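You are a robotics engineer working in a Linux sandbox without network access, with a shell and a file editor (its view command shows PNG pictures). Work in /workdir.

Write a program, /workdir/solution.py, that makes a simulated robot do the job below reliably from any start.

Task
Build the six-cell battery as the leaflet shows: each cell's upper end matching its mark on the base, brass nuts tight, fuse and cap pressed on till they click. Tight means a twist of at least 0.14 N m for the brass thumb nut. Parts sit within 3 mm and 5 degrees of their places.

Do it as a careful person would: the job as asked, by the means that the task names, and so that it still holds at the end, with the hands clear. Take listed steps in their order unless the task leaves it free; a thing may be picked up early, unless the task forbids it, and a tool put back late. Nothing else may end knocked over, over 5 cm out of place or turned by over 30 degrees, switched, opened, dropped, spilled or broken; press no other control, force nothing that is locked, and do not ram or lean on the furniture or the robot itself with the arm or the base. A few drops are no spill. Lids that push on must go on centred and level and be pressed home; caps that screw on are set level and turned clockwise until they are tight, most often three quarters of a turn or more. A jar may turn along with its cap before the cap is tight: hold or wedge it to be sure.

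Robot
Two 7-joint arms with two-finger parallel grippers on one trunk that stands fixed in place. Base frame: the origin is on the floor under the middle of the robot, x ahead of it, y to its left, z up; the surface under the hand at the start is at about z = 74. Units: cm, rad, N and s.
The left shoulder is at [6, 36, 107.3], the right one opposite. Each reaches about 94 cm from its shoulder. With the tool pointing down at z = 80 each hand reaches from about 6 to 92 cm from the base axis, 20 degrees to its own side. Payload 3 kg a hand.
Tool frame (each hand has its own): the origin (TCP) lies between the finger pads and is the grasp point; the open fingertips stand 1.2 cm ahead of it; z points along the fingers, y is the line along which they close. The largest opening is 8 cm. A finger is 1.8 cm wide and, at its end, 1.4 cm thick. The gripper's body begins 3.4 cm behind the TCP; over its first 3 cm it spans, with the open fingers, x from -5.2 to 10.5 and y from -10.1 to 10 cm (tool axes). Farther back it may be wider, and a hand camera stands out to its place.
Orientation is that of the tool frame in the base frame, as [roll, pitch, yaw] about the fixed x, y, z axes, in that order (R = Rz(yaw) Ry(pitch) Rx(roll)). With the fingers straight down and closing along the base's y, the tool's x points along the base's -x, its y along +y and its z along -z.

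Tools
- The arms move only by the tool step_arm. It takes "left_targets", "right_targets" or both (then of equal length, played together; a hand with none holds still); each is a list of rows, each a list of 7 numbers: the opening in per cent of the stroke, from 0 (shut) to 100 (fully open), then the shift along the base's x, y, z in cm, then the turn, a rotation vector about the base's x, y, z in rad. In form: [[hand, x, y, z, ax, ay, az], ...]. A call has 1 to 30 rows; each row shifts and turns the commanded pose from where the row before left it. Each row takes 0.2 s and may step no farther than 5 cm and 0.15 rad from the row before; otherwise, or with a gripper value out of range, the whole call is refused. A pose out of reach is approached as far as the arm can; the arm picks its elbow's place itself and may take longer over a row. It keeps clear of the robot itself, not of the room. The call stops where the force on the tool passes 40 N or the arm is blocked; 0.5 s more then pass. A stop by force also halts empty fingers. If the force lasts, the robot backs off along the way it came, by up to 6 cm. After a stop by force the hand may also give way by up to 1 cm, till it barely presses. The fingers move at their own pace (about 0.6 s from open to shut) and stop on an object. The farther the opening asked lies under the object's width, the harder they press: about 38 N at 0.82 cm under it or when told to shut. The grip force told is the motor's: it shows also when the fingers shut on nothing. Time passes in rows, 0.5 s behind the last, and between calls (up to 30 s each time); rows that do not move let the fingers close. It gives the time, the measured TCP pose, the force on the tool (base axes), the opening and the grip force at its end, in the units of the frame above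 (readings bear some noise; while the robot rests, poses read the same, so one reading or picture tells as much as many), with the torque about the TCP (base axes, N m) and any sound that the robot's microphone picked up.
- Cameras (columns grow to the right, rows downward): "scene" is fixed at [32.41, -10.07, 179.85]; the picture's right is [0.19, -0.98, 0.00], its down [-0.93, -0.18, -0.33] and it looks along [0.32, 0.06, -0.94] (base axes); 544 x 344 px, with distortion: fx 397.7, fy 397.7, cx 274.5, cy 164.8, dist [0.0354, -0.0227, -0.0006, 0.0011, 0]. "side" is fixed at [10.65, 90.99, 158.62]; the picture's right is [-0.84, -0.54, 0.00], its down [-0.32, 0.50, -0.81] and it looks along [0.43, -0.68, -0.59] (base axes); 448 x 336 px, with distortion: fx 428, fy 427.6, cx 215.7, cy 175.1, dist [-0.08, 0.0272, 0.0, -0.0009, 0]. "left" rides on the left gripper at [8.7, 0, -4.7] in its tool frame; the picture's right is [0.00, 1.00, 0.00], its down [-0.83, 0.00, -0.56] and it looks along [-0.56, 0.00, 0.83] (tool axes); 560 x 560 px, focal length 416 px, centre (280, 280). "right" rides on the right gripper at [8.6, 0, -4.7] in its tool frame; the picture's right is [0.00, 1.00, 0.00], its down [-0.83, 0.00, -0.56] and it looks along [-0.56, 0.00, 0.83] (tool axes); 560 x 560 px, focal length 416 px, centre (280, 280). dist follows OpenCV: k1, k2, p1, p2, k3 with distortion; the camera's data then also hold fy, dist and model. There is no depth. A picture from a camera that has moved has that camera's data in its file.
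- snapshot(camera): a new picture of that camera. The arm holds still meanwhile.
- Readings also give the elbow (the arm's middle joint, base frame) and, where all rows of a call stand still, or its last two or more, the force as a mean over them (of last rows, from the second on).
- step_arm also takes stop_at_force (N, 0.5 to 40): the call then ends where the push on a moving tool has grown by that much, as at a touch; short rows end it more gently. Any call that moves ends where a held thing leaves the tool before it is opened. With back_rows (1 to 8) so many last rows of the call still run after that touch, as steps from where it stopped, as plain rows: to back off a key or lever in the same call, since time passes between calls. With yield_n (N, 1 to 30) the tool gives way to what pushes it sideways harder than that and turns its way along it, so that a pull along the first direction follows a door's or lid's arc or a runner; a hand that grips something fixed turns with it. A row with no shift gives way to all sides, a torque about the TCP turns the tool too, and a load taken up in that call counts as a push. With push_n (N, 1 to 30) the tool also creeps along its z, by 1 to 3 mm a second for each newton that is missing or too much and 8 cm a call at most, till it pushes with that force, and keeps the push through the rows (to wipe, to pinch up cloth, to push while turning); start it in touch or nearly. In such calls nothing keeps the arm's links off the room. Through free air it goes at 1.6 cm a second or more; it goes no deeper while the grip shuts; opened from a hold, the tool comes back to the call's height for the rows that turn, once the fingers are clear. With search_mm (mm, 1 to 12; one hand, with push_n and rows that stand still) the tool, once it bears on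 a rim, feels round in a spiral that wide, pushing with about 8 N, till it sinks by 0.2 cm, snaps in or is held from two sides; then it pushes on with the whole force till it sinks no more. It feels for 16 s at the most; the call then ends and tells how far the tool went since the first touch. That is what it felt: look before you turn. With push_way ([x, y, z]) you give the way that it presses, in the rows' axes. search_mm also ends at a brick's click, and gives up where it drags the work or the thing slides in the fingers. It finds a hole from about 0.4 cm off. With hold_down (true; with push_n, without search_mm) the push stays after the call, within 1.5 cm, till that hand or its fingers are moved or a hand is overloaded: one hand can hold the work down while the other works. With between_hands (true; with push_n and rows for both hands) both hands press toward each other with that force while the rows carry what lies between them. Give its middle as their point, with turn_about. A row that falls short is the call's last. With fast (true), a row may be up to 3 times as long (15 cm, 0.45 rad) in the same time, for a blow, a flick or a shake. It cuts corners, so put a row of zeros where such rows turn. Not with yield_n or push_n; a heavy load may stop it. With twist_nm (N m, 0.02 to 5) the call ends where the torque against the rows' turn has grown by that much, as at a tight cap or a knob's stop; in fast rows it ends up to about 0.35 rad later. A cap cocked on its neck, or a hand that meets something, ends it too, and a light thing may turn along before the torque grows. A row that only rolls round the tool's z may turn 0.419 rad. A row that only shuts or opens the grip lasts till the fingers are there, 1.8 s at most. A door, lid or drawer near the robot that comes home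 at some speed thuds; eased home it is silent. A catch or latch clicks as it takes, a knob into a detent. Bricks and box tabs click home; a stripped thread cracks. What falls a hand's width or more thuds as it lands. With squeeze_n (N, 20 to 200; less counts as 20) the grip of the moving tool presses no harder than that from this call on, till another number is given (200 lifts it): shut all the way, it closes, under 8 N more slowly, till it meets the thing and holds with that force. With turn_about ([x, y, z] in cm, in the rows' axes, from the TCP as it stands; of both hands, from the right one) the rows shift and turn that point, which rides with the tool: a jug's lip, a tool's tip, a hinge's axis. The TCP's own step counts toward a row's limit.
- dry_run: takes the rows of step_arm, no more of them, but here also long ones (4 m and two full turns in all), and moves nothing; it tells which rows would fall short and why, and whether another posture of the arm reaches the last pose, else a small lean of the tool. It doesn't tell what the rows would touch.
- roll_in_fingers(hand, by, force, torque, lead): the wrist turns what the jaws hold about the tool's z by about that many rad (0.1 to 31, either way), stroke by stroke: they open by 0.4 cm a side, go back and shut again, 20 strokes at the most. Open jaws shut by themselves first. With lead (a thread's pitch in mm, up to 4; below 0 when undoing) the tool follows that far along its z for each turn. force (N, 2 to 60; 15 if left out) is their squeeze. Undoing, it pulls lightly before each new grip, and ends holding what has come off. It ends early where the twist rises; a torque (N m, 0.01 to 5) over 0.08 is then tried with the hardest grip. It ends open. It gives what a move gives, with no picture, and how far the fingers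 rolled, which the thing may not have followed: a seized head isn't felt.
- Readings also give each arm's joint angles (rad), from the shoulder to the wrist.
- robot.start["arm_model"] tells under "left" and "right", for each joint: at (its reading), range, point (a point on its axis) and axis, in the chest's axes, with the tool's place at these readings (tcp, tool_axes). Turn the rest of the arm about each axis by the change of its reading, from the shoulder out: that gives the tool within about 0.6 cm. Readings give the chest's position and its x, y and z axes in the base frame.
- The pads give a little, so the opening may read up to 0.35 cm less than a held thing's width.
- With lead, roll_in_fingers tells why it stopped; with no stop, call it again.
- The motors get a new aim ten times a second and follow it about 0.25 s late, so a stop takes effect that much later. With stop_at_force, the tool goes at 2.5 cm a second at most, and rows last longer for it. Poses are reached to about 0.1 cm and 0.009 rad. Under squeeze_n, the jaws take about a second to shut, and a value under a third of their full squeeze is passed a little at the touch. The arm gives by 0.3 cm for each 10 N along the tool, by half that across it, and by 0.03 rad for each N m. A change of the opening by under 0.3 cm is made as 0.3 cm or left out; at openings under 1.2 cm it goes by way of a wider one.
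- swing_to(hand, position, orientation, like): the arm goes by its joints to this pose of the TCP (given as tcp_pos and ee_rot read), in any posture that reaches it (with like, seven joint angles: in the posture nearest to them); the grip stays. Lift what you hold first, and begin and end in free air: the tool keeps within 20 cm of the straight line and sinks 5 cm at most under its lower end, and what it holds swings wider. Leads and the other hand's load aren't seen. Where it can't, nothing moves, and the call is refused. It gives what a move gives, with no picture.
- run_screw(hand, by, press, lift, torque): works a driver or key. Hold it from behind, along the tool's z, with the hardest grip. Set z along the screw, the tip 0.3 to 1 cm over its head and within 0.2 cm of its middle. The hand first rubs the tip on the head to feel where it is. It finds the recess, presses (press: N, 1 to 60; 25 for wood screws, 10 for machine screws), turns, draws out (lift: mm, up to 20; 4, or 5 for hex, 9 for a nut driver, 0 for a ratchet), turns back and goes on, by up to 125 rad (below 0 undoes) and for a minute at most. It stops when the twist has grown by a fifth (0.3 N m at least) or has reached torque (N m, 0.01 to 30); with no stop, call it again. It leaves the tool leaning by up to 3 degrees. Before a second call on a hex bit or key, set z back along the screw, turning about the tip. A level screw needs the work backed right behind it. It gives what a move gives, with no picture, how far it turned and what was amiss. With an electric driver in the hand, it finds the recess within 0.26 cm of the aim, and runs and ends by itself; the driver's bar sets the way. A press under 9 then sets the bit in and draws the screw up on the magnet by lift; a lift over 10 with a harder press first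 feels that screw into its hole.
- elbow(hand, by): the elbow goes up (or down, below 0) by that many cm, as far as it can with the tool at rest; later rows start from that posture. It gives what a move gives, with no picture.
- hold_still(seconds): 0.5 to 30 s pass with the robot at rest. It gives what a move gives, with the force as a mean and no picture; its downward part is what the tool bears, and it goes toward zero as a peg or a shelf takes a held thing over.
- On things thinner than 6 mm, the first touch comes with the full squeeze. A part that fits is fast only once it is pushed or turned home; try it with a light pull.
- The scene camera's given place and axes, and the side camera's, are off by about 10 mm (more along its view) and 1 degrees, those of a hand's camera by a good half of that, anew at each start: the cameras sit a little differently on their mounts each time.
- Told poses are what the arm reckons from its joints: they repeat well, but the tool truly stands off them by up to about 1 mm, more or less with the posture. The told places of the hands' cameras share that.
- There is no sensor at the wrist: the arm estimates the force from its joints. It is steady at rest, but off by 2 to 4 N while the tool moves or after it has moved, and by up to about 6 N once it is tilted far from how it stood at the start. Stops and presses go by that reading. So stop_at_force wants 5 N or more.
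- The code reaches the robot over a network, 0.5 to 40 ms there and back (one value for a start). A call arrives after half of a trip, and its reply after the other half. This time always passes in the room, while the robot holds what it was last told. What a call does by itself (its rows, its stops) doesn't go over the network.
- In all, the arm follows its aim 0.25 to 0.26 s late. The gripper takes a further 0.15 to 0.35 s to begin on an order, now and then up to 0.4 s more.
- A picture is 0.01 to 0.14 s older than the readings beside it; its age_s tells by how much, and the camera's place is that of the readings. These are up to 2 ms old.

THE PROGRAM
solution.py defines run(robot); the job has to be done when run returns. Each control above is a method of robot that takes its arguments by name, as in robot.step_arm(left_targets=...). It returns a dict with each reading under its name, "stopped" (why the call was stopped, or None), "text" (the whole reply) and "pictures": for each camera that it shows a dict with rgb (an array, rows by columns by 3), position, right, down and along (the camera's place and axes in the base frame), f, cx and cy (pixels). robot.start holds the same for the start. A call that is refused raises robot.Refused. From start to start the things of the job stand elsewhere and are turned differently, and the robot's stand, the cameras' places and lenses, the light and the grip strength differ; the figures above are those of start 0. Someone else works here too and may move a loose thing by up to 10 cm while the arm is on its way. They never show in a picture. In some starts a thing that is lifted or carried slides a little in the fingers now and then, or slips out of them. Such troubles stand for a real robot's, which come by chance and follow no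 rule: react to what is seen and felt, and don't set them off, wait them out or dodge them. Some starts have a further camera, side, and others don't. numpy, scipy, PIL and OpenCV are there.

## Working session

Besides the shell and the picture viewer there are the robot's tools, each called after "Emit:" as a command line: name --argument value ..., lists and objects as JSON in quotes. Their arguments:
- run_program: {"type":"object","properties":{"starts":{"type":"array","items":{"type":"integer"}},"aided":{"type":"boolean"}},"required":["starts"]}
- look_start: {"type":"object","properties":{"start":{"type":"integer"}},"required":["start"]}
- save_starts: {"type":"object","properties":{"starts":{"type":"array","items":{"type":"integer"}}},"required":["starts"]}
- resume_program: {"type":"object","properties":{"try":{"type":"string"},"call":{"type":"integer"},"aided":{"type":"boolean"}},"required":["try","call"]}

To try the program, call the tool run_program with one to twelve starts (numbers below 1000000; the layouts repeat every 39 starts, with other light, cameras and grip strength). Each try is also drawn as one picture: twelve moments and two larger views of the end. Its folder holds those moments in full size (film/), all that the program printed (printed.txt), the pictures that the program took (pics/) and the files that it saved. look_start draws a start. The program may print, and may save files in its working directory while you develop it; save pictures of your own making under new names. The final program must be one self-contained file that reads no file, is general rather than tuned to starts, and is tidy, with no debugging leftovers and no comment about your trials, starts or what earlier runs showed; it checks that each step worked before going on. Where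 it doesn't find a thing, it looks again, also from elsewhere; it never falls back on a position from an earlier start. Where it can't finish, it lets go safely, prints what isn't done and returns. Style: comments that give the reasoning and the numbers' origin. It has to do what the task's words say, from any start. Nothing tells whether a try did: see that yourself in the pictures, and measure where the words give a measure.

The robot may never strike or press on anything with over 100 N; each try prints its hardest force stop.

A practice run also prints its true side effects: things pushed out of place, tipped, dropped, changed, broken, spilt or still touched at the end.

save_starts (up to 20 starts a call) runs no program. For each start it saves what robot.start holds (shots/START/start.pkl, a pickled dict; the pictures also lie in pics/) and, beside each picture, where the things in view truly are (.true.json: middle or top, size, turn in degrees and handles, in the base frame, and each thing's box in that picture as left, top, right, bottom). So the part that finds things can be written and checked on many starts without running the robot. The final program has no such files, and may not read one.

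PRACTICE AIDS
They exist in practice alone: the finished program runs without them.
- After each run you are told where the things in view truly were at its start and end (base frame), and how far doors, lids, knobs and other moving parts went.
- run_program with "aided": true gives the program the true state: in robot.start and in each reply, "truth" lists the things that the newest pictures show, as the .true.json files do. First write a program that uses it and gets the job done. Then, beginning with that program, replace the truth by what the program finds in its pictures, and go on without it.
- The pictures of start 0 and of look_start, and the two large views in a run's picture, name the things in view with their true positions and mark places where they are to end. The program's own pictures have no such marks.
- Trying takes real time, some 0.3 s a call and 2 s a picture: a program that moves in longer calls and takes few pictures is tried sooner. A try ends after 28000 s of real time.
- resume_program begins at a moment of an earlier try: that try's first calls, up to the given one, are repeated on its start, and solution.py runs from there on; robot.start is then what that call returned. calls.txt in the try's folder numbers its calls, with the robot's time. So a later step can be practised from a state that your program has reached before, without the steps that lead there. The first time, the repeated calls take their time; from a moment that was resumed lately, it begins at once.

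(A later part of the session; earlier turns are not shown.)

View /workdir/pics/a.png

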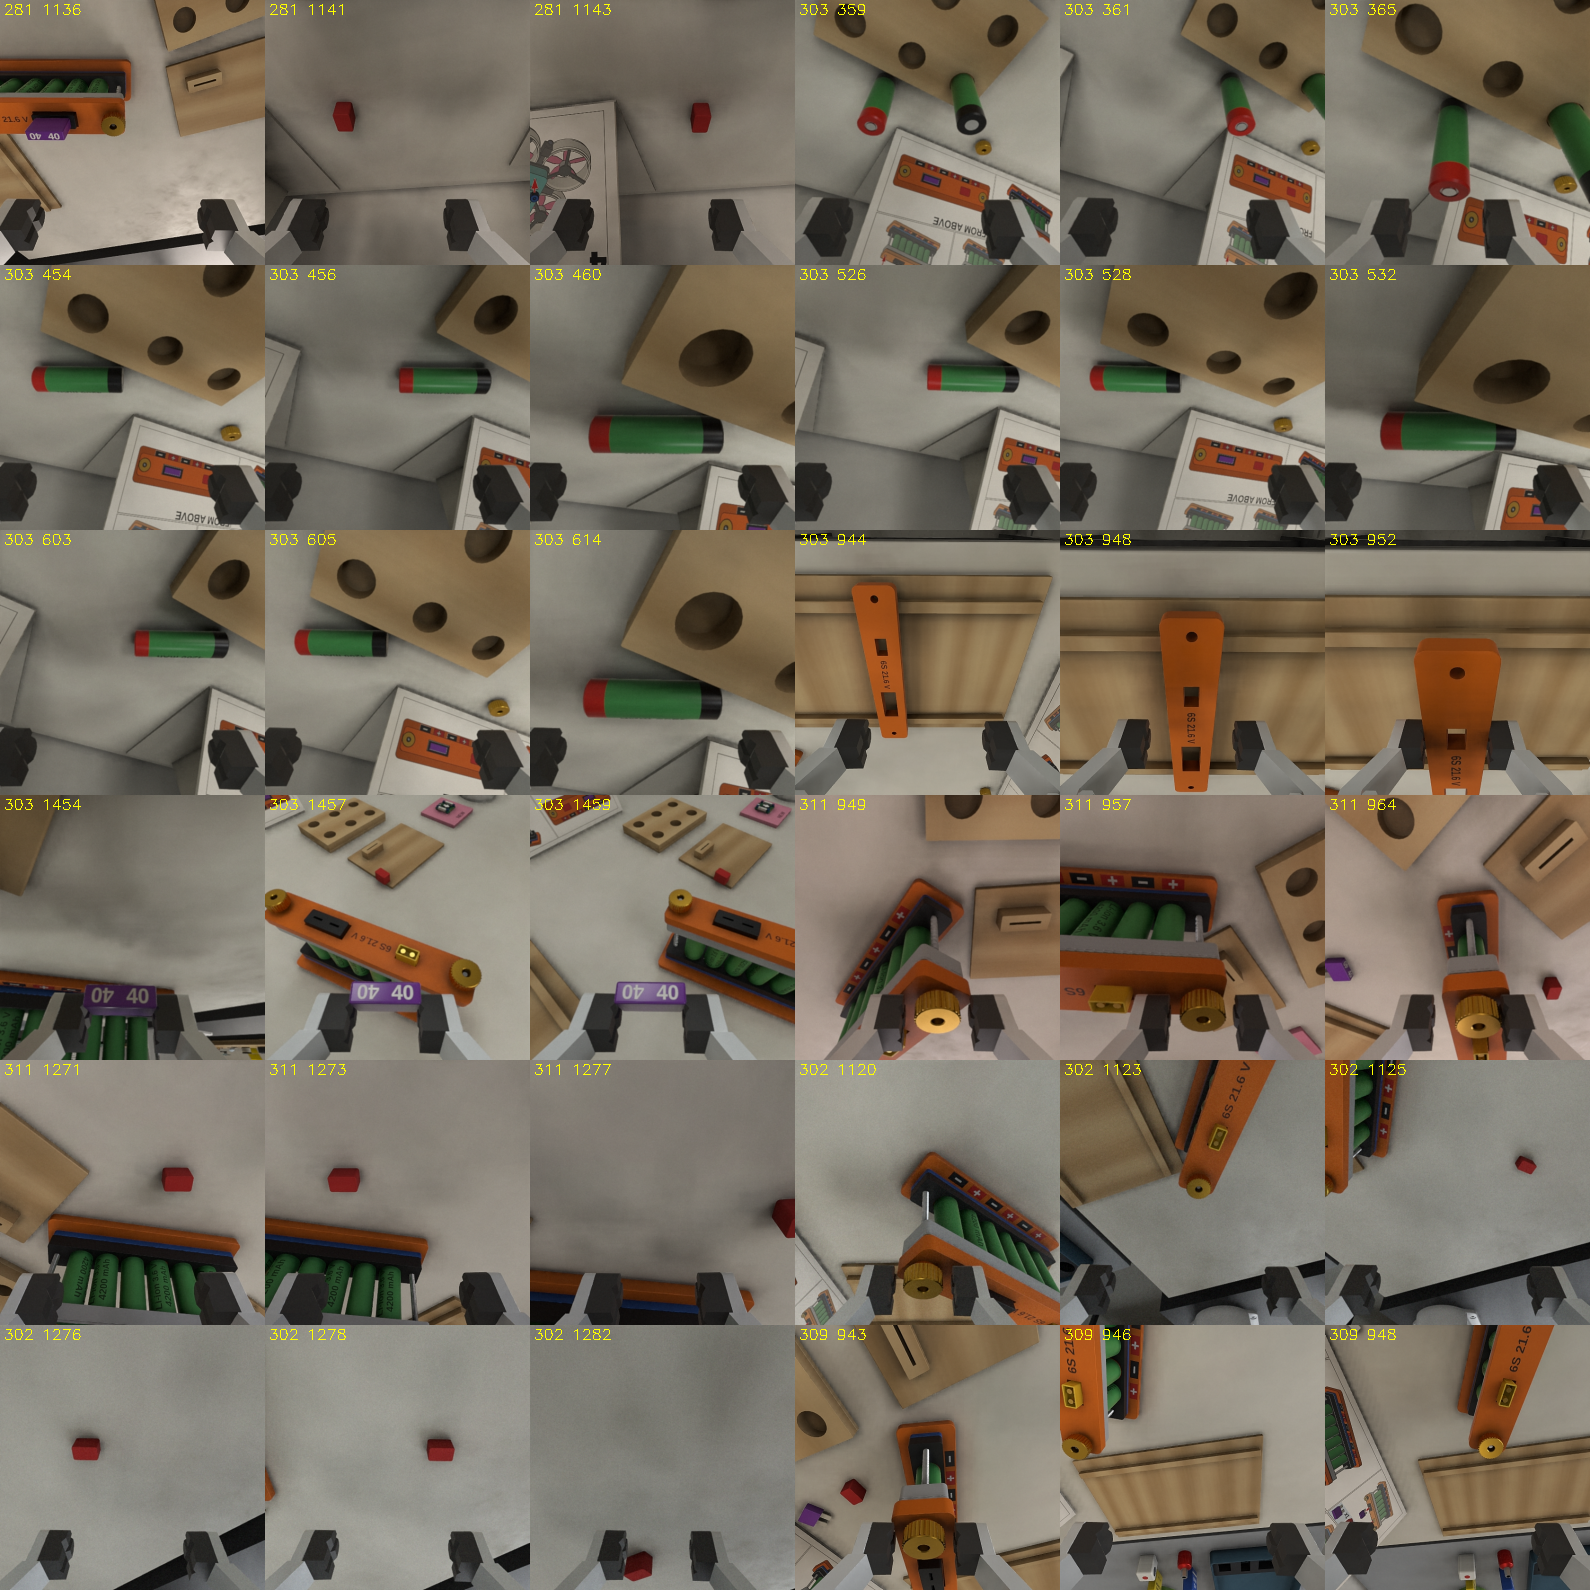

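```bash
cd /workdir && export PYTHONPATH=$PYTHONPATH:/workdir; cat > tmp/cn.py <<'EOF'
import sys,glob
run='/workdir/runs/'+sys.argv[1]
ns=sorted(int(f.split('/')[-1].split('_')[0]) for f in glob.glob(run+'/pics/*.png'))
ns=[n for n in ns if n>0]
L=open(run+'/calls.txt').read().splitlines(); sn=[i for i,l in enumerate(L) if 'snapshot' in l]
for n in sys.argv[2:]:
    i=sn[ns.index(int(n))]; print(n,'->',' | '.join(L[i:i+9]))
EOF
python3 tmp/cn.py 059_start281 1143; python3 tmp/cn.py 059_start303 460 532 614;  python3 tmp/cn.py 059_start311 957 1273; cat src/_dbg.py | head -42; sed -n 1,60p src/f_arm.py
```

```text
1143 -> 1089 1135.2 s snapshot | 1090 1136.6 s dry_run | 1091 1139.3 s step_arm | 1092 1140.1 s step_arm | 1093 1141.6 s step_arm | 1094 1144.6 s swing_to | 1095 1145.9 s step_arm | 1096 1147.3 s swing_to | 1097 1147.3 s snapshot
460 -> 418 498.6 s snapshot | 419 500.9 s step_arm | 420 501.8 s step_arm | 421 502.9 s step_arm | 422 505.3 s step_arm | 423 506.1 s step_arm | 424 507.7 s step_arm | 425 510.6 s swing_to | 426 512.5 s swing_to
532 -> 487 584.6 s snapshot | 488 586.7 s step_arm | 489 587.4 s step_arm | 490 588.7 s step_arm | 491 590.6 s step_arm | 492 591.3 s step_arm | 493 593.0 s step_arm | 494 595.7 s swing_to | 495 597.4 s swing_to
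614 -> 566 687.0 s snapshot | 567 689.3 s step_arm | 568 690.1 s step_arm | 569 691.3 s step_arm | 570 693.5 s step_arm | 571 694.4 s step_arm | 572 695.9 s step_arm | 573 699.3 s swing_to | 574 700.8 s swing_to
957 -> 901 1130.7 s snapshot | 902 1131.4 s step_arm | 903 1136.6 s step_arm | 904 1137.9 s step_arm | 905 1138.6 s step_arm | 906 1142.6 s step_arm | 907 1143.7 s step_arm | 908 1143.8 s snapshot | 909 1145.1 s step_arm
1273 -> 1212 1479.8 s snapshot | 1213 1482.1 s dry_run | 1214 1483.8 s step_arm | 1215 1484.5 s step_arm | 1216 1484.5 s snapshot | 1217 1486.0 s step_arm | 1218 1487.6 s swing_to | 1219 1489.1 s swing_to | 1220 1489.1 s snapshot
import pickle as _pickle, time as _time, re as _re
np.set_printoptions(precision=3, suppress=True, linewidth=200)
_T0 = _time.time()
_KEPT = []
def log(*a):
    with open('log.txt', 'a') as f:
        print(f'{_time.time()-_T0:6.1f}', *a, file=f)
def brief(r, a=None):
    sides = [s for s in ('left', 'right') if a is None or s + '_targets' in a or a.get('hand') == s]
    t = r.get('text', '')
    extra = [l for l in t.split('\n') if not _re.match(r'(left|right)[_ ]|time_s|chest', l)]
    return f"t={r.get('time_s')} " + ' '.join(f"{s[0].upper()}{r.get(s+'_tcp_pos')} F{r.get(s+'_ft_force')} w{r.get(s+'_width')} J{np.round(r.get(s+'_joint angles'),1).tolist()}" for s in sides) + ' | ' + ' / '.join(extra)[:700]
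def keep(arm, picture):
    _KEPT.append(dict(side=arm.side, pic={k: v for k, v in picture.items() if k != 'rgb'}, tool=arm.pose, width=arm.width, mount=arm.camera.mount.copy(), seat=arm.camera.seat, white=arm.camera.white))
    _pickle.dump(_KEPT, open('kept.pkl', 'wb'))
    log('    picture', len(_KEPT) - 1, arm.side)
QUICK = False
def report(job):
    b = job.bench
    log('FOUND', ' '.join(f"{p.kind.name[:5]}{np.round(p.middle,1)}t{tilt_of(p.pose)/DEG:.0f}s{getattr(p,'score',0):.2f}" for p in (b.battery, *b.loose)))
    _pickle.dump(dict(parts=[(p.kind.name, p.pose) for p in (b.battery, *b.loose)], room=b.room.__dict__,
                      cameras={a.side: (a.camera.mount, a.camera.white) for a in job.arms}), open(f'bench{job.surveys}.pkl', 'wb'))
def truth(job, word):
    r = job.rig.robot.snapshot(camera='scene')
    if 'truth' in r:
        log('TRUTH', ' '.join(f"{t['name'].replace('battery ','').replace('lithium ','').replace('brass thumb ','')}{t['centre']}y{t.get('yaw',0):.0f}t{t.get('tilt')}" for t in r['truth'] if any(w in t['name'] for w in (('battery base', 'link', 'cell', 'contact', 'battery cover', 'brass', 'fuse', 'socket cap') if word == 'all' else (word.split()[-1], 'battery base')))))
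class Counting:
    def __init__(self, robot, first=0):
        self._robot, self.calls, self.Refused, self.start = robot, first, robot.Refused, robot.start
        globals()["_T0"] = _time.time()
    def __getattr__(self, name):
        def call(**k):
            self.calls += 1
            if _time.time() - _T0 > LIMIT and not getattr(Counting, 'over', 0):
                Counting.over = 1
                raise Failure('out of real time')
            r = getattr(self._robot, name)(**k)
            if name == 'dry_run' and 'every row' not in r['text']: log('    DRY', r['text'][:200].replace('\n', ' '))
            return r
        return call
LIMIT = 1500
def _pack(p):
# ---------------------------------------------------------------------------
# The arms
# ---------------------------------------------------------------------------

# The tool's axes with the fingers straight down, and the jaws' largest opening, as the task tells them.
DOWN = np.diag([-1.0, 1.0, -1.0])
STROKE = 8.0


def tool_axes(yaw, lean=(0, 0, 0)):
    """Fingers down and turned by yaw, then leant by a level rotation vector."""
    return turn(lean) @ turn(EZ * yaw) @ DOWN


def lean_toward(bearing, angle):
    """The lean that points the fingers by an angle toward a bearing."""
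    return angle * np.array([np.sin(bearing), -np.cos(bearing), 0])


def lean_of(tool):
    return np.pi - tilt_of(tool)


def yaw_and_lean(axes):
    lean = unit(np.array([axes[1, 2], -axes[0, 2], 0])) * lean_of(axes)
    return yaw_of(turn(-lean) @ axes @ DOWN), lean


def block_points(xs, ys, zs, spacing=1.0):
    """Points all over a box, given its limits along each axis."""
    grid = np.stack(np.meshgrid(*[np.linspace(*span, int(np.ptp(span) / spacing) + 2) for span in (xs, ys, zs)]), -1)
    inner = np.zeros(grid.shape[:3], bool)
    inner[1:-1, 1:-1, 1:-1] = True
    return grid[~inner]


# The hand in its tool frame, measured in pictures: body, the box on its back, camera, strut, wrist.
HAND = np.vstack([
    block_points((-2.2, 2.2), (-10, 10), (-9.5, -3.4), 1.3),
    block_points((-5.2, -2.2), (-1.6, 1.6), (-7.4, -3.7)),
    block_points((7.5, 9.6), (-1.2, 1.2), (-5.9, -4.1)),
    block_points((8.6, 10.6), (-1.2, 1.2), (-7.4, -5.9)),
    np.linspace((2.2, 0, -8.6), (8.1, 0, -6.2), 8),
    [(4.4 * np.cos(a), 4.4 * np.sin(a), z) for a in np.arange(16) * np.pi / 8 for z in (-10.3, -13, -16, -20)]])
BOWL = unit(block_points((-1, 1), (-1, 1), (-1, 0), 0.3))
# One finger, from its pad outward: 1.8 wide, and 1.4 thick at its tip, 2.6 at its root.
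TIP = 1.2
FINGER = np.vstack([block_points((-0.9, 0.9), (0, thick), (z, z), 0.35)
                    for z, thick in ((TIP, 1.4), (0, 1.7), (-1.7, 2.2), (-3.4, 2.6))])
FINGER = np.unique(FINGER, axis=0)


def finger_points(opening):
    points = FINGER + (0, opening / 2, 0)
    return np.vstack([points, points * (1, -1, 1)])


def finger_solids(tool, width):
    """A box round each finger, a little generous, for what the fingers hide."""
    return [Prism(None, 2.3, 3.0, -3.5, 1.25, 0, (0, side * (width / 2 + 1.45))).solid(tool) for side in (1, -1)]
```

View /workdir/runs/059_start281/film.png

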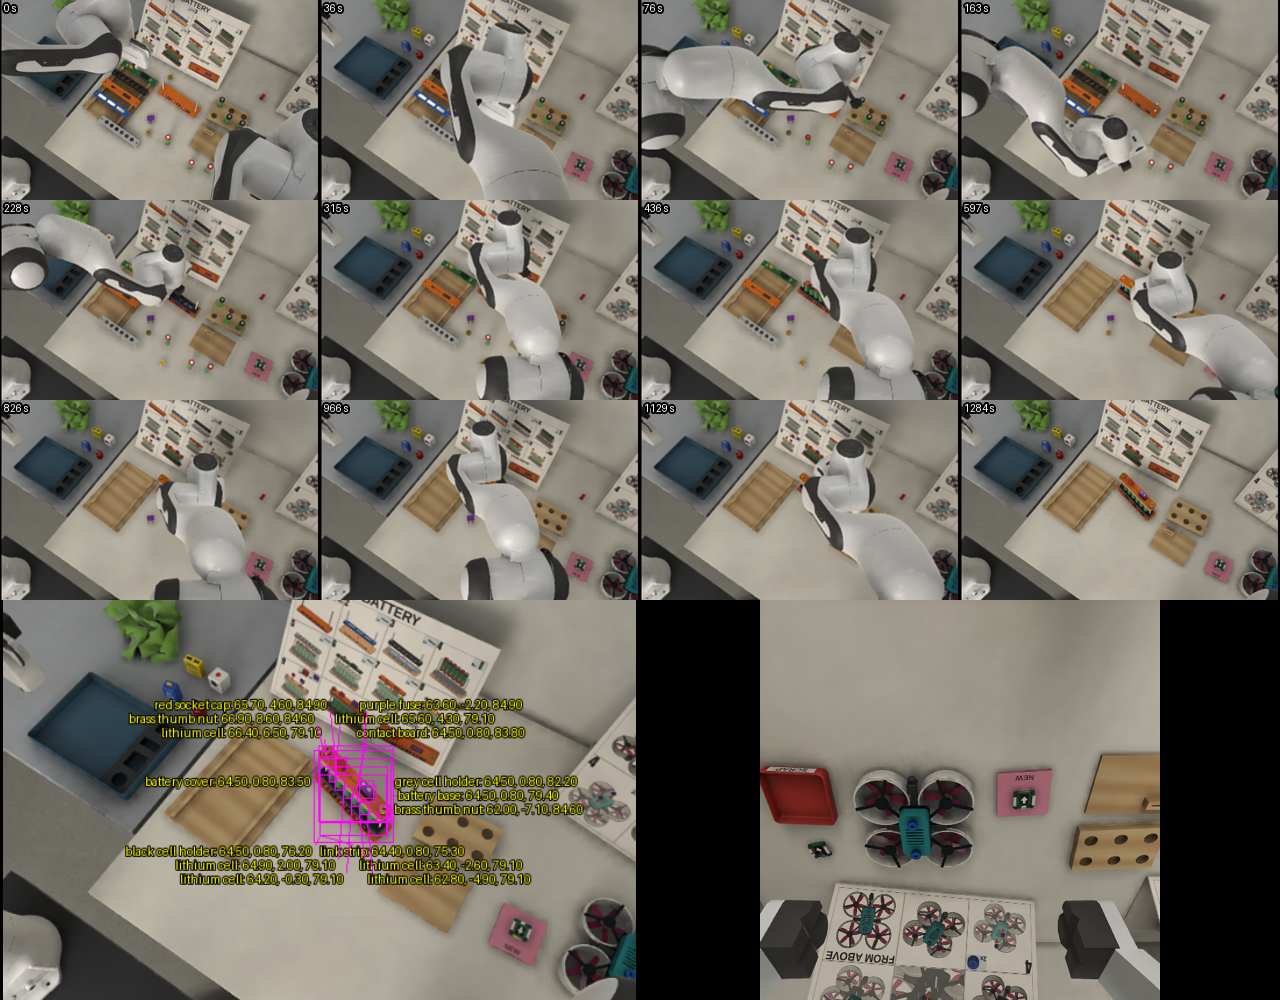

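```bash
cd /workdir && cmp solution.py old/final_4.py && echo same && wc -l solution.py && awk 'length>120' solution.py | wc -l && ls; ls -d */059* 2>/dev/null | head -20
```

```text
same
2483 solution.py
0
build.py
dev.py
ds.py
exp
lg
lib0.py
ls_
mont.py
old
pics
runs
shots
slips.py
sm
solution.py
src
start0
t1.py
t2.py
t3.py
t4.py
t5.py
t6.py
t7.py
tab.py
tbuilt.py
tfind.py
tfuse.py
tgrey.py
tl.py
tleaf.py
tlying.py
tlying2.py
tmp
tplan.py
troom.py
trouble.py
tview.py
why.py
zstat.py
runs/059_start275
runs/059_start276
runs/059_start277
runs/059_start278
runs/059_start279
runs/059_start280
runs/059_start281
runs/059_start302
runs/059_start303
runs/059_start307
runs/059_start309
runs/059_start311
```

```bash
cd /workdir && ls runs/059_start281 && sed -n 1080,1100p runs/059_start281/calls.txt | cut -c1-300; echo; grep -n -i -E "force|met some|stop" runs/059_start281/printed.txt | head -20; echo; grep -n -i -E "force|met some|stop" runs/059_start311/printed.txt | head; echo; grep -n -i -E "force|met some|stop" runs/059_start303/printed.txt | head
```

```text
calls.txt
film
film.png
pics
printed.txt
solution.py
1080 1126.0 s step_arm
1081 1126.0 s snapshot
1082 1127.2 s step_arm
1083 1127.2 s snapshot
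1084 1128.9 s elbow
1085 1128.9 s dry_run
1086 1134.3 s step_arm
1087 1134.3 s snapshot
1088 1135.2 s step_arm
1089 1135.2 s snapshot
1090 1136.6 s dry_run
1091 1139.3 s step_arm
1092 1140.1 s step_arm
1093 1141.6 s step_arm
1094 1144.6 s swing_to
1095 1145.9 s step_arm
1096 1147.3 s swing_to
1097 1147.3 s snapshot
1098 1148.7 s swing_to
1099 1148.7 s snapshot
1100 1150.0 s swing_to



2:Looking again, as the fingers met something beside the plus cell.
3:Looking again, as the fingers met something beside the plus cell.
4:Looking again, as the fingers met something beside the plus cell.
```

```bash
cd /workdir && ls src && wc -l src/* && cat runs/059_start281/printed.txt | cut -c1-200 | tail -60
```

```text
_dbg.py
a_geometry.py
b_vision.py
c_parts.py
d_find.py
e_room.py
f_arm.py
g_plan.py
h_job.py
i_build.py
z_run.py
    78 src/_dbg.py
    93 src/a_geometry.py
   336 src/b_vision.py
   141 src/c_parts.py
   235 src/d_find.py
   105 src/e_room.py
   273 src/f_arm.py
   472 src/g_plan.py
   379 src/h_job.py
   474 src/i_build.py
    12 src/z_run.py
  2598 total
Looking again, as the hand did not get to the cap.
The battery is built.
```

```bash
cd /workdir && cat src/f_arm.py src/e_room.py
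```

```text
# ---------------------------------------------------------------------------
# The arms
# ---------------------------------------------------------------------------

# The tool's axes with the fingers straight down, and the jaws' largest opening, as the task tells them.
DOWN = np.diag([-1.0, 1.0, -1.0])
STROKE = 8.0


def tool_axes(yaw, lean=(0, 0, 0)):
    """Fingers down and turned by yaw, then leant by a level rotation vector."""
    return turn(lean) @ turn(EZ * yaw) @ DOWN


def lean_toward(bearing, angle):
    """The lean that points the fingers by an angle toward a bearing."""
    return angle * np.array([np.sin(bearing), -np.cos(bearing), 0])


def lean_of(tool):
    return np.pi - tilt_of(tool)


def yaw_and_lean(axes):
    lean = unit(np.array([axes[1, 2], -axes[0, 2], 0])) * lean_of(axes)
    return yaw_of(turn(-lean) @ axes @ DOWN), lean


def block_points(xs, ys, zs, spacing=1.0):
    """Points all over a box, given its limits along each axis."""
    grid = np.stack(np.meshgrid(*[np.linspace(*span, int(np.ptp(span) / spacing) + 2) for span in (xs, ys, zs)]), -1)
    inner = np.zeros(grid.shape[:3], bool)
    inner[1:-1, 1:-1, 1:-1] = True
    return grid[~inner]


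# The hand in its tool frame, measured in pictures: body, the box on its back, camera, strut, wrist.
HAND = np.vstack([
    block_points((-2.2, 2.2), (-10, 10), (-9.5, -3.4), 1.3),
    block_points((-5.2, -2.2), (-1.6, 1.6), (-7.4, -3.7)),
    block_points((7.5, 9.6), (-1.2, 1.2), (-5.9, -4.1)),
    block_points((8.6, 10.6), (-1.2, 1.2), (-7.4, -5.9)),
    np.linspace((2.2, 0, -8.6), (8.1, 0, -6.2), 8),
    [(4.4 * np.cos(a), 4.4 * np.sin(a), z) for a in np.arange(16) * np.pi / 8 for z in (-10.3, -13, -16, -20)]])
BOWL = unit(block_points((-1, 1), (-1, 1), (-1, 0), 0.3))
# One finger, from its pad outward: 1.8 wide, and 1.4 thick at its tip, 2.6 at its root.
TIP = 1.2
FINGER = np.vstack([block_points((-0.9, 0.9), (0, thick), (z, z), 0.35)
                    for z, thick in ((TIP, 1.4), (0, 1.7), (-1.7, 2.2), (-3.4, 2.6))])
FINGER = np.unique(FINGER, axis=0)


def finger_points(opening):
    points = FINGER + (0, opening / 2, 0)
    return np.vstack([points, points * (1, -1, 1)])


def finger_solids(tool, width):
    """A box round each finger, a little generous, for what the fingers hide."""
    return [Prism(None, 2.3, 3.0, -3.5, 1.25, 0, (0, side * (width / 2 + 1.45))).solid(tool) for side in (1, -1)]


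class Trouble(Exception):
    """Something is not as expected; the bench has to be looked over again."""


class Failure(Exception):
    """The job can't be finished."""


class Rig:
    """The robot and its newest readings."""

    def __init__(self, robot):
        self.robot, self.readings, self.heard = robot, dict(robot.start), ''

    @property
    def clicked(self):
        """Whether a catch has been heard to snap shut, and not to pop open since."""
        return self.heard.rfind('snap') > self.heard.rfind('pop')

    def call(self, tool, **arguments):
        reply = getattr(self.robot, tool)(**arguments)
        self.readings.update(reply)
        self.heard += reply['text']
        log('   ', '+' + tool, {k: (len(v) if 'targets' in k else v) for k, v in arguments.items() if k not in ('position', 'like', 'orientation')}, brief(reply, arguments))  #DBG
        return reply


class Arm:
    def __init__(self, rig, side):
        self.rig, self.side = rig, side
        self.sign = 1 if side == 'left' else -1
        self.shoulder = np.array([6, 36 * self.sign, 107.3])
        self.opening = STROKE
        self.camera = Camera()
        # The part in the hand, and its pose in the tool's frame.
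        self.load, self.held = None, None
        self.home, self.other = pose((40, 50 * self.sign, 110), DOWN), None
        # Normal equations for compare; the small term settles what the poses so far leave open.
        self.bias, self.equations = np.zeros(3), 0.05 * np.eye(6, 7)
        self.compare(View(rig.readings['pictures'][side], self.camera))
        self.aim = self.pose

    def compare(self, view):
        """Learn from a picture how the camera's told place stands to the tool's reading.

        The reading has a steady bias of 0.5 mm or so, and the camera may be told a few mm off its
        usual seat. Only the latter turns with the tool, so least squares tell them apart."""
        tool = shifted(self.pose, -self.bias)
        slopes = np.c_[np.eye(3), tool[:3, :3]]
        self.equations += slopes.T @ np.c_[slopes, view.told[:3, 3] - apply(tool, CAMERA[:3, 3])]
        self.bias, off = np.linalg.solve(self.equations[:, :6], self.equations[:, 6]).reshape(2, 3)
        self.camera.seat = shifted(CAMERA, off)

    def reading(self, name):
        return np.array(self.rig.readings[f'{self.side}_{name}'])

    @property
    def pose(self):
        return pose(self.reading('tcp_pos') + self.bias,
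                    Rotation.from_euler('xyz', self.reading('ee_rot')).as_matrix())

    @property
    def width(self):
        return float(self.reading('width'))

    def bearing(self, place):
        return np.arctan2(*(place - self.shoulder)[1::-1])

    def wrist_turn(self, target):
        """How far the last joint stands from the middle of its range, near enough.

        That middle is 45 degrees inward of the line from the shoulder."""
        return wrap(yaw_and_lean(target[:3, :3])[0] - self.bearing(target[:3, 3]) + self.sign * 45 * DEG)

    def upright(self, place, wrist_turn):
        """The axes of fingers that point down at a place, with the last joint turned by so much."""
        return tool_axes(self.bearing(place) - self.sign * 45 * DEG + wrist_turn)

    def wrist(self, tool):
        """The wrist's centre: 20.7 behind the TCP and 8.8 off the tool's axis, toward the shoulder."""
        along, outward = tool[:3, 2], unit((tool[:3, 3] - self.shoulder) * (1, 1, 0))
        return tool[:3, 3] - 20.7 * along - 8.8 * unit(outward - along * (outward @ along))

    def wrist_clear(self, relief, tool):
        """Whether the wrist, a ball of 8 cm radius, stays over things; it comes low when the tool leans far."""
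        return headroom(np.maximum(relief.wide, relief.clutter), self.wrist(tool) + 8 * BOWL) > 0.5

    def reach_left(self, target):
        """By how much the wrist's centre stays within the arm's stretch, which is 71.9 by its model."""
        return 71.9 - distance(self.wrist(target), self.shoulder)

    def might_reach(self, target):
        # The last joint turns 164 degrees each way; 10 are kept for the rough reckoning.
        return self.reach_left(target) > 0.8 and abs(self.wrist_turn(target)) < 154 * DEG

    @property
    def parked(self):
        return distance(self.aim[:3, 3], self.home[:3, 3]) < 1

    def way_home(self):
        # 100 is over everything, even with a cell in the hand.
        return [] if self.parked else [at_height(self.aim, max(self.aim[2, 3], 100)), self.home]

    def reaches(self, *targets):
        """Whether the robot's own dry run gets through these poses, once the other arm is parked."""
        def long_rows(arm, ends):
            return [tool for leg in zip([arm.aim, *ends], ends) for tool in arm.path(*leg)[::-6][::-1]]

        first, then = long_rows(self.other, self.other.way_home()), long_rows(self, targets)
        rows = {self.side + '_targets': self.rows([self.aim] * len(first) + then)}
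        if first:
            rows[self.other.side + '_targets'] = self.other.rows(first + first[-1:] * len(then))
        try:
            return 'every row is in reach' in self.rig.robot.dry_run(**rows)['text']
        except self.rig.robot.Refused:
            return False

    def path(self, start, end, pace=4.5):
        """Poses from start to end, a row apart; the wrist turns through its range's middle.

        A row may step 5 cm and 0.15 rad; pace and the 0.14 stay a little under that."""
        (yaw, lean), (_, last_lean) = yaw_and_lean(start[:3, :3]), yaw_and_lean(end[:3, :3])
        swing = (self.wrist_turn(end) - self.wrist_turn(start)
                 + self.bearing(end[:3, 3]) - self.bearing(start[:3, 3]))
        shift = end[:3, 3] - start[:3, 3]
        count = int(max(np.linalg.norm(shift) / pace, (abs(swing) + distance(lean, last_lean)) / 0.14)) + 1
        return [pose(start[:3, 3] + s * shift, tool_axes(yaw + s * swing, lean + s * (last_lean - lean)))
                for s in np.arange(1, count + 1) / count]

    def rows(self, poses):
        return [[100 * self.opening / STROKE, *map(float, b[:3, 3] - a[:3, 3]),
                 *map(float, rotvec_of(b[:3, :3] @ a[:3, :3].T))] for a, b in zip([self.aim, *poses], poses)]

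    def follow(self, poses, **options):
        """Play poses row by row. True if the arm got to the last one."""
        for k in range(0, len(poses), 30):
            rows = self.rows(poses[k:k + 30])
            reply = self.rig.call('step_arm', **{self.side + '_targets': rows}, **options)
            self.aim = poses[k:k + 30][-1]
            # After a stop, or short of a far pose, the robot's own aim is where it stands.
            miss = difference(self.aim, self.pose)
            if reply['stopped'] or np.linalg.norm(miss[:3]) > 0.6 or np.linalg.norm(miss[3:]) > 0.06:
                self.aim = self.pose
            if self.load and self.width < 0.2:
                lost, self.load = self.load, None
                raise Trouble(f'the {lost.kind.name} slipped out of the fingers')
            if reply['stopped']:
                return False
        return not poses or self.aim is poses[-1]

    def move(self, *targets, pace=4.5, **options):
        poses = [self.aim]
        for target in targets:
            poses += self.path(poses[-1], target, pace)
        return self.follow(poses[1:], **options)

    def swing(self, target):
        """Go to a pose high in the air, and arrive with the elbow on top.

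        Row by row the elbow wanders, and near the shoulder that winds the first joints to their ends."""
        like = [-self.sign * self.bearing(target[:3, 3]), 0, 0, 2.2, 0, 1.1, self.sign * self.wrist_turn(target) - 0.79]
        try:
            self.rig.call('swing_to', hand=self.side, position=target[:3, 3].tolist(), like=list(map(float, like)),
                          orientation=Rotation.from_matrix(target[:3, :3]).as_euler('xyz').tolist())
            self.aim = self.pose
        except self.rig.robot.Refused:
            log('SWING REFUSED')  #DBG
            self.move(target)

    def park(self):
        if not self.parked:
            self.move(self.way_home()[0])
            self.swing(self.home)

    def straighten(self):
        """Bring the elbow back on top; the third joint tells how far it has wandered."""
        if abs(self.reading('joint angles')[2]) > 0.8:
            self.rig.call('elbow', hand=self.side, by=30)
        if abs(self.reading('joint angles')[2]) > 1.2:
            self.move(at_height(self.aim, max(self.aim[2, 3], 100)))
            self.swing(self.home)

    def settle(self, target, points, within=0.035):
        """Go to the target so that points of the tool's frame are right from side to side.

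        The arm ignores steps under 1 mm and lands with a scatter that its readings show,
        so it goes 4 mm up and back, aiming off by most of its last miss."""
        def miss():
            return np.linalg.norm((apply(self.pose, points) - apply(target, points))[:, :2], axis=1).max()

        if miss() > 0.3 or np.linalg.norm(difference(target, self.pose)[3:]) > 0.03:
            self.move(target, pace=2)
        for _ in range(6):
            if miss() < within:
                return
            aim = nudged(self.aim, -0.7 * difference(target, self.pose))
            self.move(shifted(aim, 0.4 * EZ) @ level((0, 0, 0), 0.012), aim)

    def grip(self, opening, **options):
        self.opening = float(np.clip(opening, 0, STROKE))
        self.follow([self.aim], **options)
        return self.width

    def look(self, past_load=True):
        picture = self.rig.robot.snapshot(camera=self.side)['pictures'][self.side]
        view = View(picture, self.camera, finger_solids(self.pose, self.width))
        self.compare(view)
        if self.load and past_load:
            view.solids += Part(self.load.kind, view.tool @ self.held).solids()
        keep(self, picture)  #DBG
        return view
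# ---------------------------------------------------------------------------
# What else stands on the bench
# ---------------------------------------------------------------------------

# The leaflets lean back by 30 degrees and reach some 26 cm over the table.
LEAFLET_WAY, LEAFLET_TOP = np.array([np.sin(30 * DEG), 0, np.cos(30 * DEG)]), 26
LEAFLET_FEET = np.arange(70, 110, 0.5)


def disc(radius):
    return cv2.getStructuringElement(cv2.MORPH_ELLIPSE, (2 * round(radius / MAP_STEP) + 1,) * 2)


def map_cells(points):
    cells = np.rint((points[..., :2] - MAP_CORNER) / MAP_STEP).astype(int)
    return np.clip(cells[..., 0], 0, MAP_SIZE[0] - 1), np.clip(cells[..., 1], 0, MAP_SIZE[1] - 1)


def agreement(views, corners, down, rows):
    """For each place on parallel planes: how many pairs of views agree on a pattern, and see it.

    The cameras stood mostly side by side, so it is the changes along y that tell depth."""
    totals = np.zeros((len(corners), rows, MAP_SIZE[1], 3), np.float32)
    own, counts = np.zeros((2, len(corners), rows, MAP_SIZE[1]), np.float32)
    for view in views:
        image = np.dstack([np.sqrt(cv2.GaussianBlur(view.rgb, (0, 0), 1.2) / view.camera.white), past_hand(view)])
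        for k, corner in enumerate(corners):
            layer = on_plane(view, image, corner, down, rows)
            seen = cv2.erode((layer[..., 3] > 0.99).astype(np.float32), np.ones((9, 9)))
            slope = cv2.Sobel(layer[..., :3], -1, 1, 0, scale=1 / 8)
            energy = np.einsum('ijk,ijk->ij', slope, slope)
            # The small term keeps the grain on plain surfaces from counting as a pattern.
            gain = seen / np.sqrt(cv2.blur(energy, (7, 7)) + 2e-4)
            totals[k] += slope * gain[..., None]
            own[k] += energy * gain ** 2
            counts[k] += seen
    pairs = np.einsum('hijk,hijk->hij', totals, totals) - own
    return np.array([cv2.blur(layer, (7, 7)) for layer in pairs]), counts * (counts - 1)


def leaflet_pairs(views):
    """The agreement in each upright band of the planes that the leaflets might stand in."""
    corners = [np.r_[x, MAP_CORNER[1], TABLE] + 2 * LEAFLET_WAY for x in LEAFLET_FEET]
    return np.array([cv2.blur(pairs.mean(1), (3, 1)) for pairs in agreement(views, corners, LEAFLET_WAY, 60)])


def leaflet_heights(pairs):
    """The leaflets' feet stand in one line; there is a gap only where it is seen to be blank."""
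    columns, last = np.arange(MAP_SIZE[1]), len(LEAFLET_FEET) - 1
    lines = [np.clip(np.rint(k + skew * (columns / MAP_SIZE[1] - 0.5)), 0, last).astype(int)
             for k in range(last + 1) for skew in range(-30, 31, 2)]
    line = max(lines, key=lambda line: np.sum(pairs[0, line, columns] / (pairs[1, line, columns] + 6)))
    agreeing, seeing = pairs[:, line, columns]
    # On print, 0.3 to 0.7 of the pairs agree. A gap has under 0.2 for 2.7 cm, and ends where the print begins.
    blank, faint = (agreeing < share * (seeing - 2) for share in (0.2, 0.42))
    gaps = ndimage.binary_propagation(ndimage.binary_erosion(blank, iterations=4), mask=faint)
    heights = (MAP_XY[..., 0] - LEAFLET_FEET[line]) * LEAFLET_WAY[2] / LEAFLET_WAY[0]
    # The window of 7 cells has narrowed the gaps.
    return np.clip(heights, 0, LEAFLET_TOP) * ~ndimage.binary_dilation(gaps, iterations=2)


class Room:
    """Maps of heights over the table without the kit: the leaflets, and the low clutter.

    The clutter's map is only good to a centimetre or so: it guides choices, but rules none out."""

    def __init__(self, views, parts, before=None):
        # The leaflets stay where they are, so each survey adds to what is known of them.
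        self.pairs = leaflet_pairs(views) + (before.pairs if before else 0)
        self.leaflets = leaflet_heights(self.pairs)
        heights = np.arange(0, 7, 0.4)
        corners = [np.r_[MAP_CORNER, TABLE + height] for height in heights]
        agreeing, seeing = agreement(views, corners, EX, MAP_SIZE[0])
        scores = agreeing / np.maximum(seeing, 6)
        clutter = np.where(scores.max(0) > 0.45, heights[scores.argmax(0)], 0).astype(np.float32)
        clutter = np.maximum(cv2.medianBlur(clutter, 5), 0.6 * (paint_maps(views, 'wood', [0.6])[0] > 0.5))
        bare = paint_maps(views, 'table', [0])[0] > 0.55
        for part in parts:
            under = np.full(MAP_SIZE, 99, np.float32)
            np.minimum.at(under, map_cells(part.points), part.points[:, 2] - TABLE)
            clutter = np.minimum(clutter, cv2.erode(under, disc(1.8)))
            if tilt_of(part.pose) < 2 * DEG and part.pose[2, 3] < TABLE + 0.3:
                bare |= cv2.erode(under, disc(1.2)) < 99
        self.clutter = clutter.astype(np.float32)
        # The floor may look like the table, which is 59 cm deep up to the leaflets' feet.
        depth = MAP_XY[self.leaflets > 0][:, 0].min() - MAP_XY[..., 0]
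        bare &= (self.clutter < 0.5) & (depth > 0) & (depth < 54)
        self.bare = cv2.morphologyEx(bare.astype(np.uint8), cv2.MORPH_CLOSE, disc(0.6)) > 0


class Relief:
    """Heights that the hand has to stay over, with a narrow and a wide margin to the sides."""

    def __init__(self, room, parts):
        heights = room.leaflets.astype(np.float32)
        for part in parts:
            points = part.points
            np.maximum.at(heights, map_cells(points), points[:, 2] - TABLE)
        self.narrow, self.wide = cv2.dilate(heights, disc(0.3)), cv2.dilate(heights, disc(1.2))
        self.clutter = room.clutter


def headroom(heights, points):
    """By how much the lowest of the points stays over a map of heights."""
    return float(np.min(points[:, 2] - TABLE - heights[map_cells(points)]))
```

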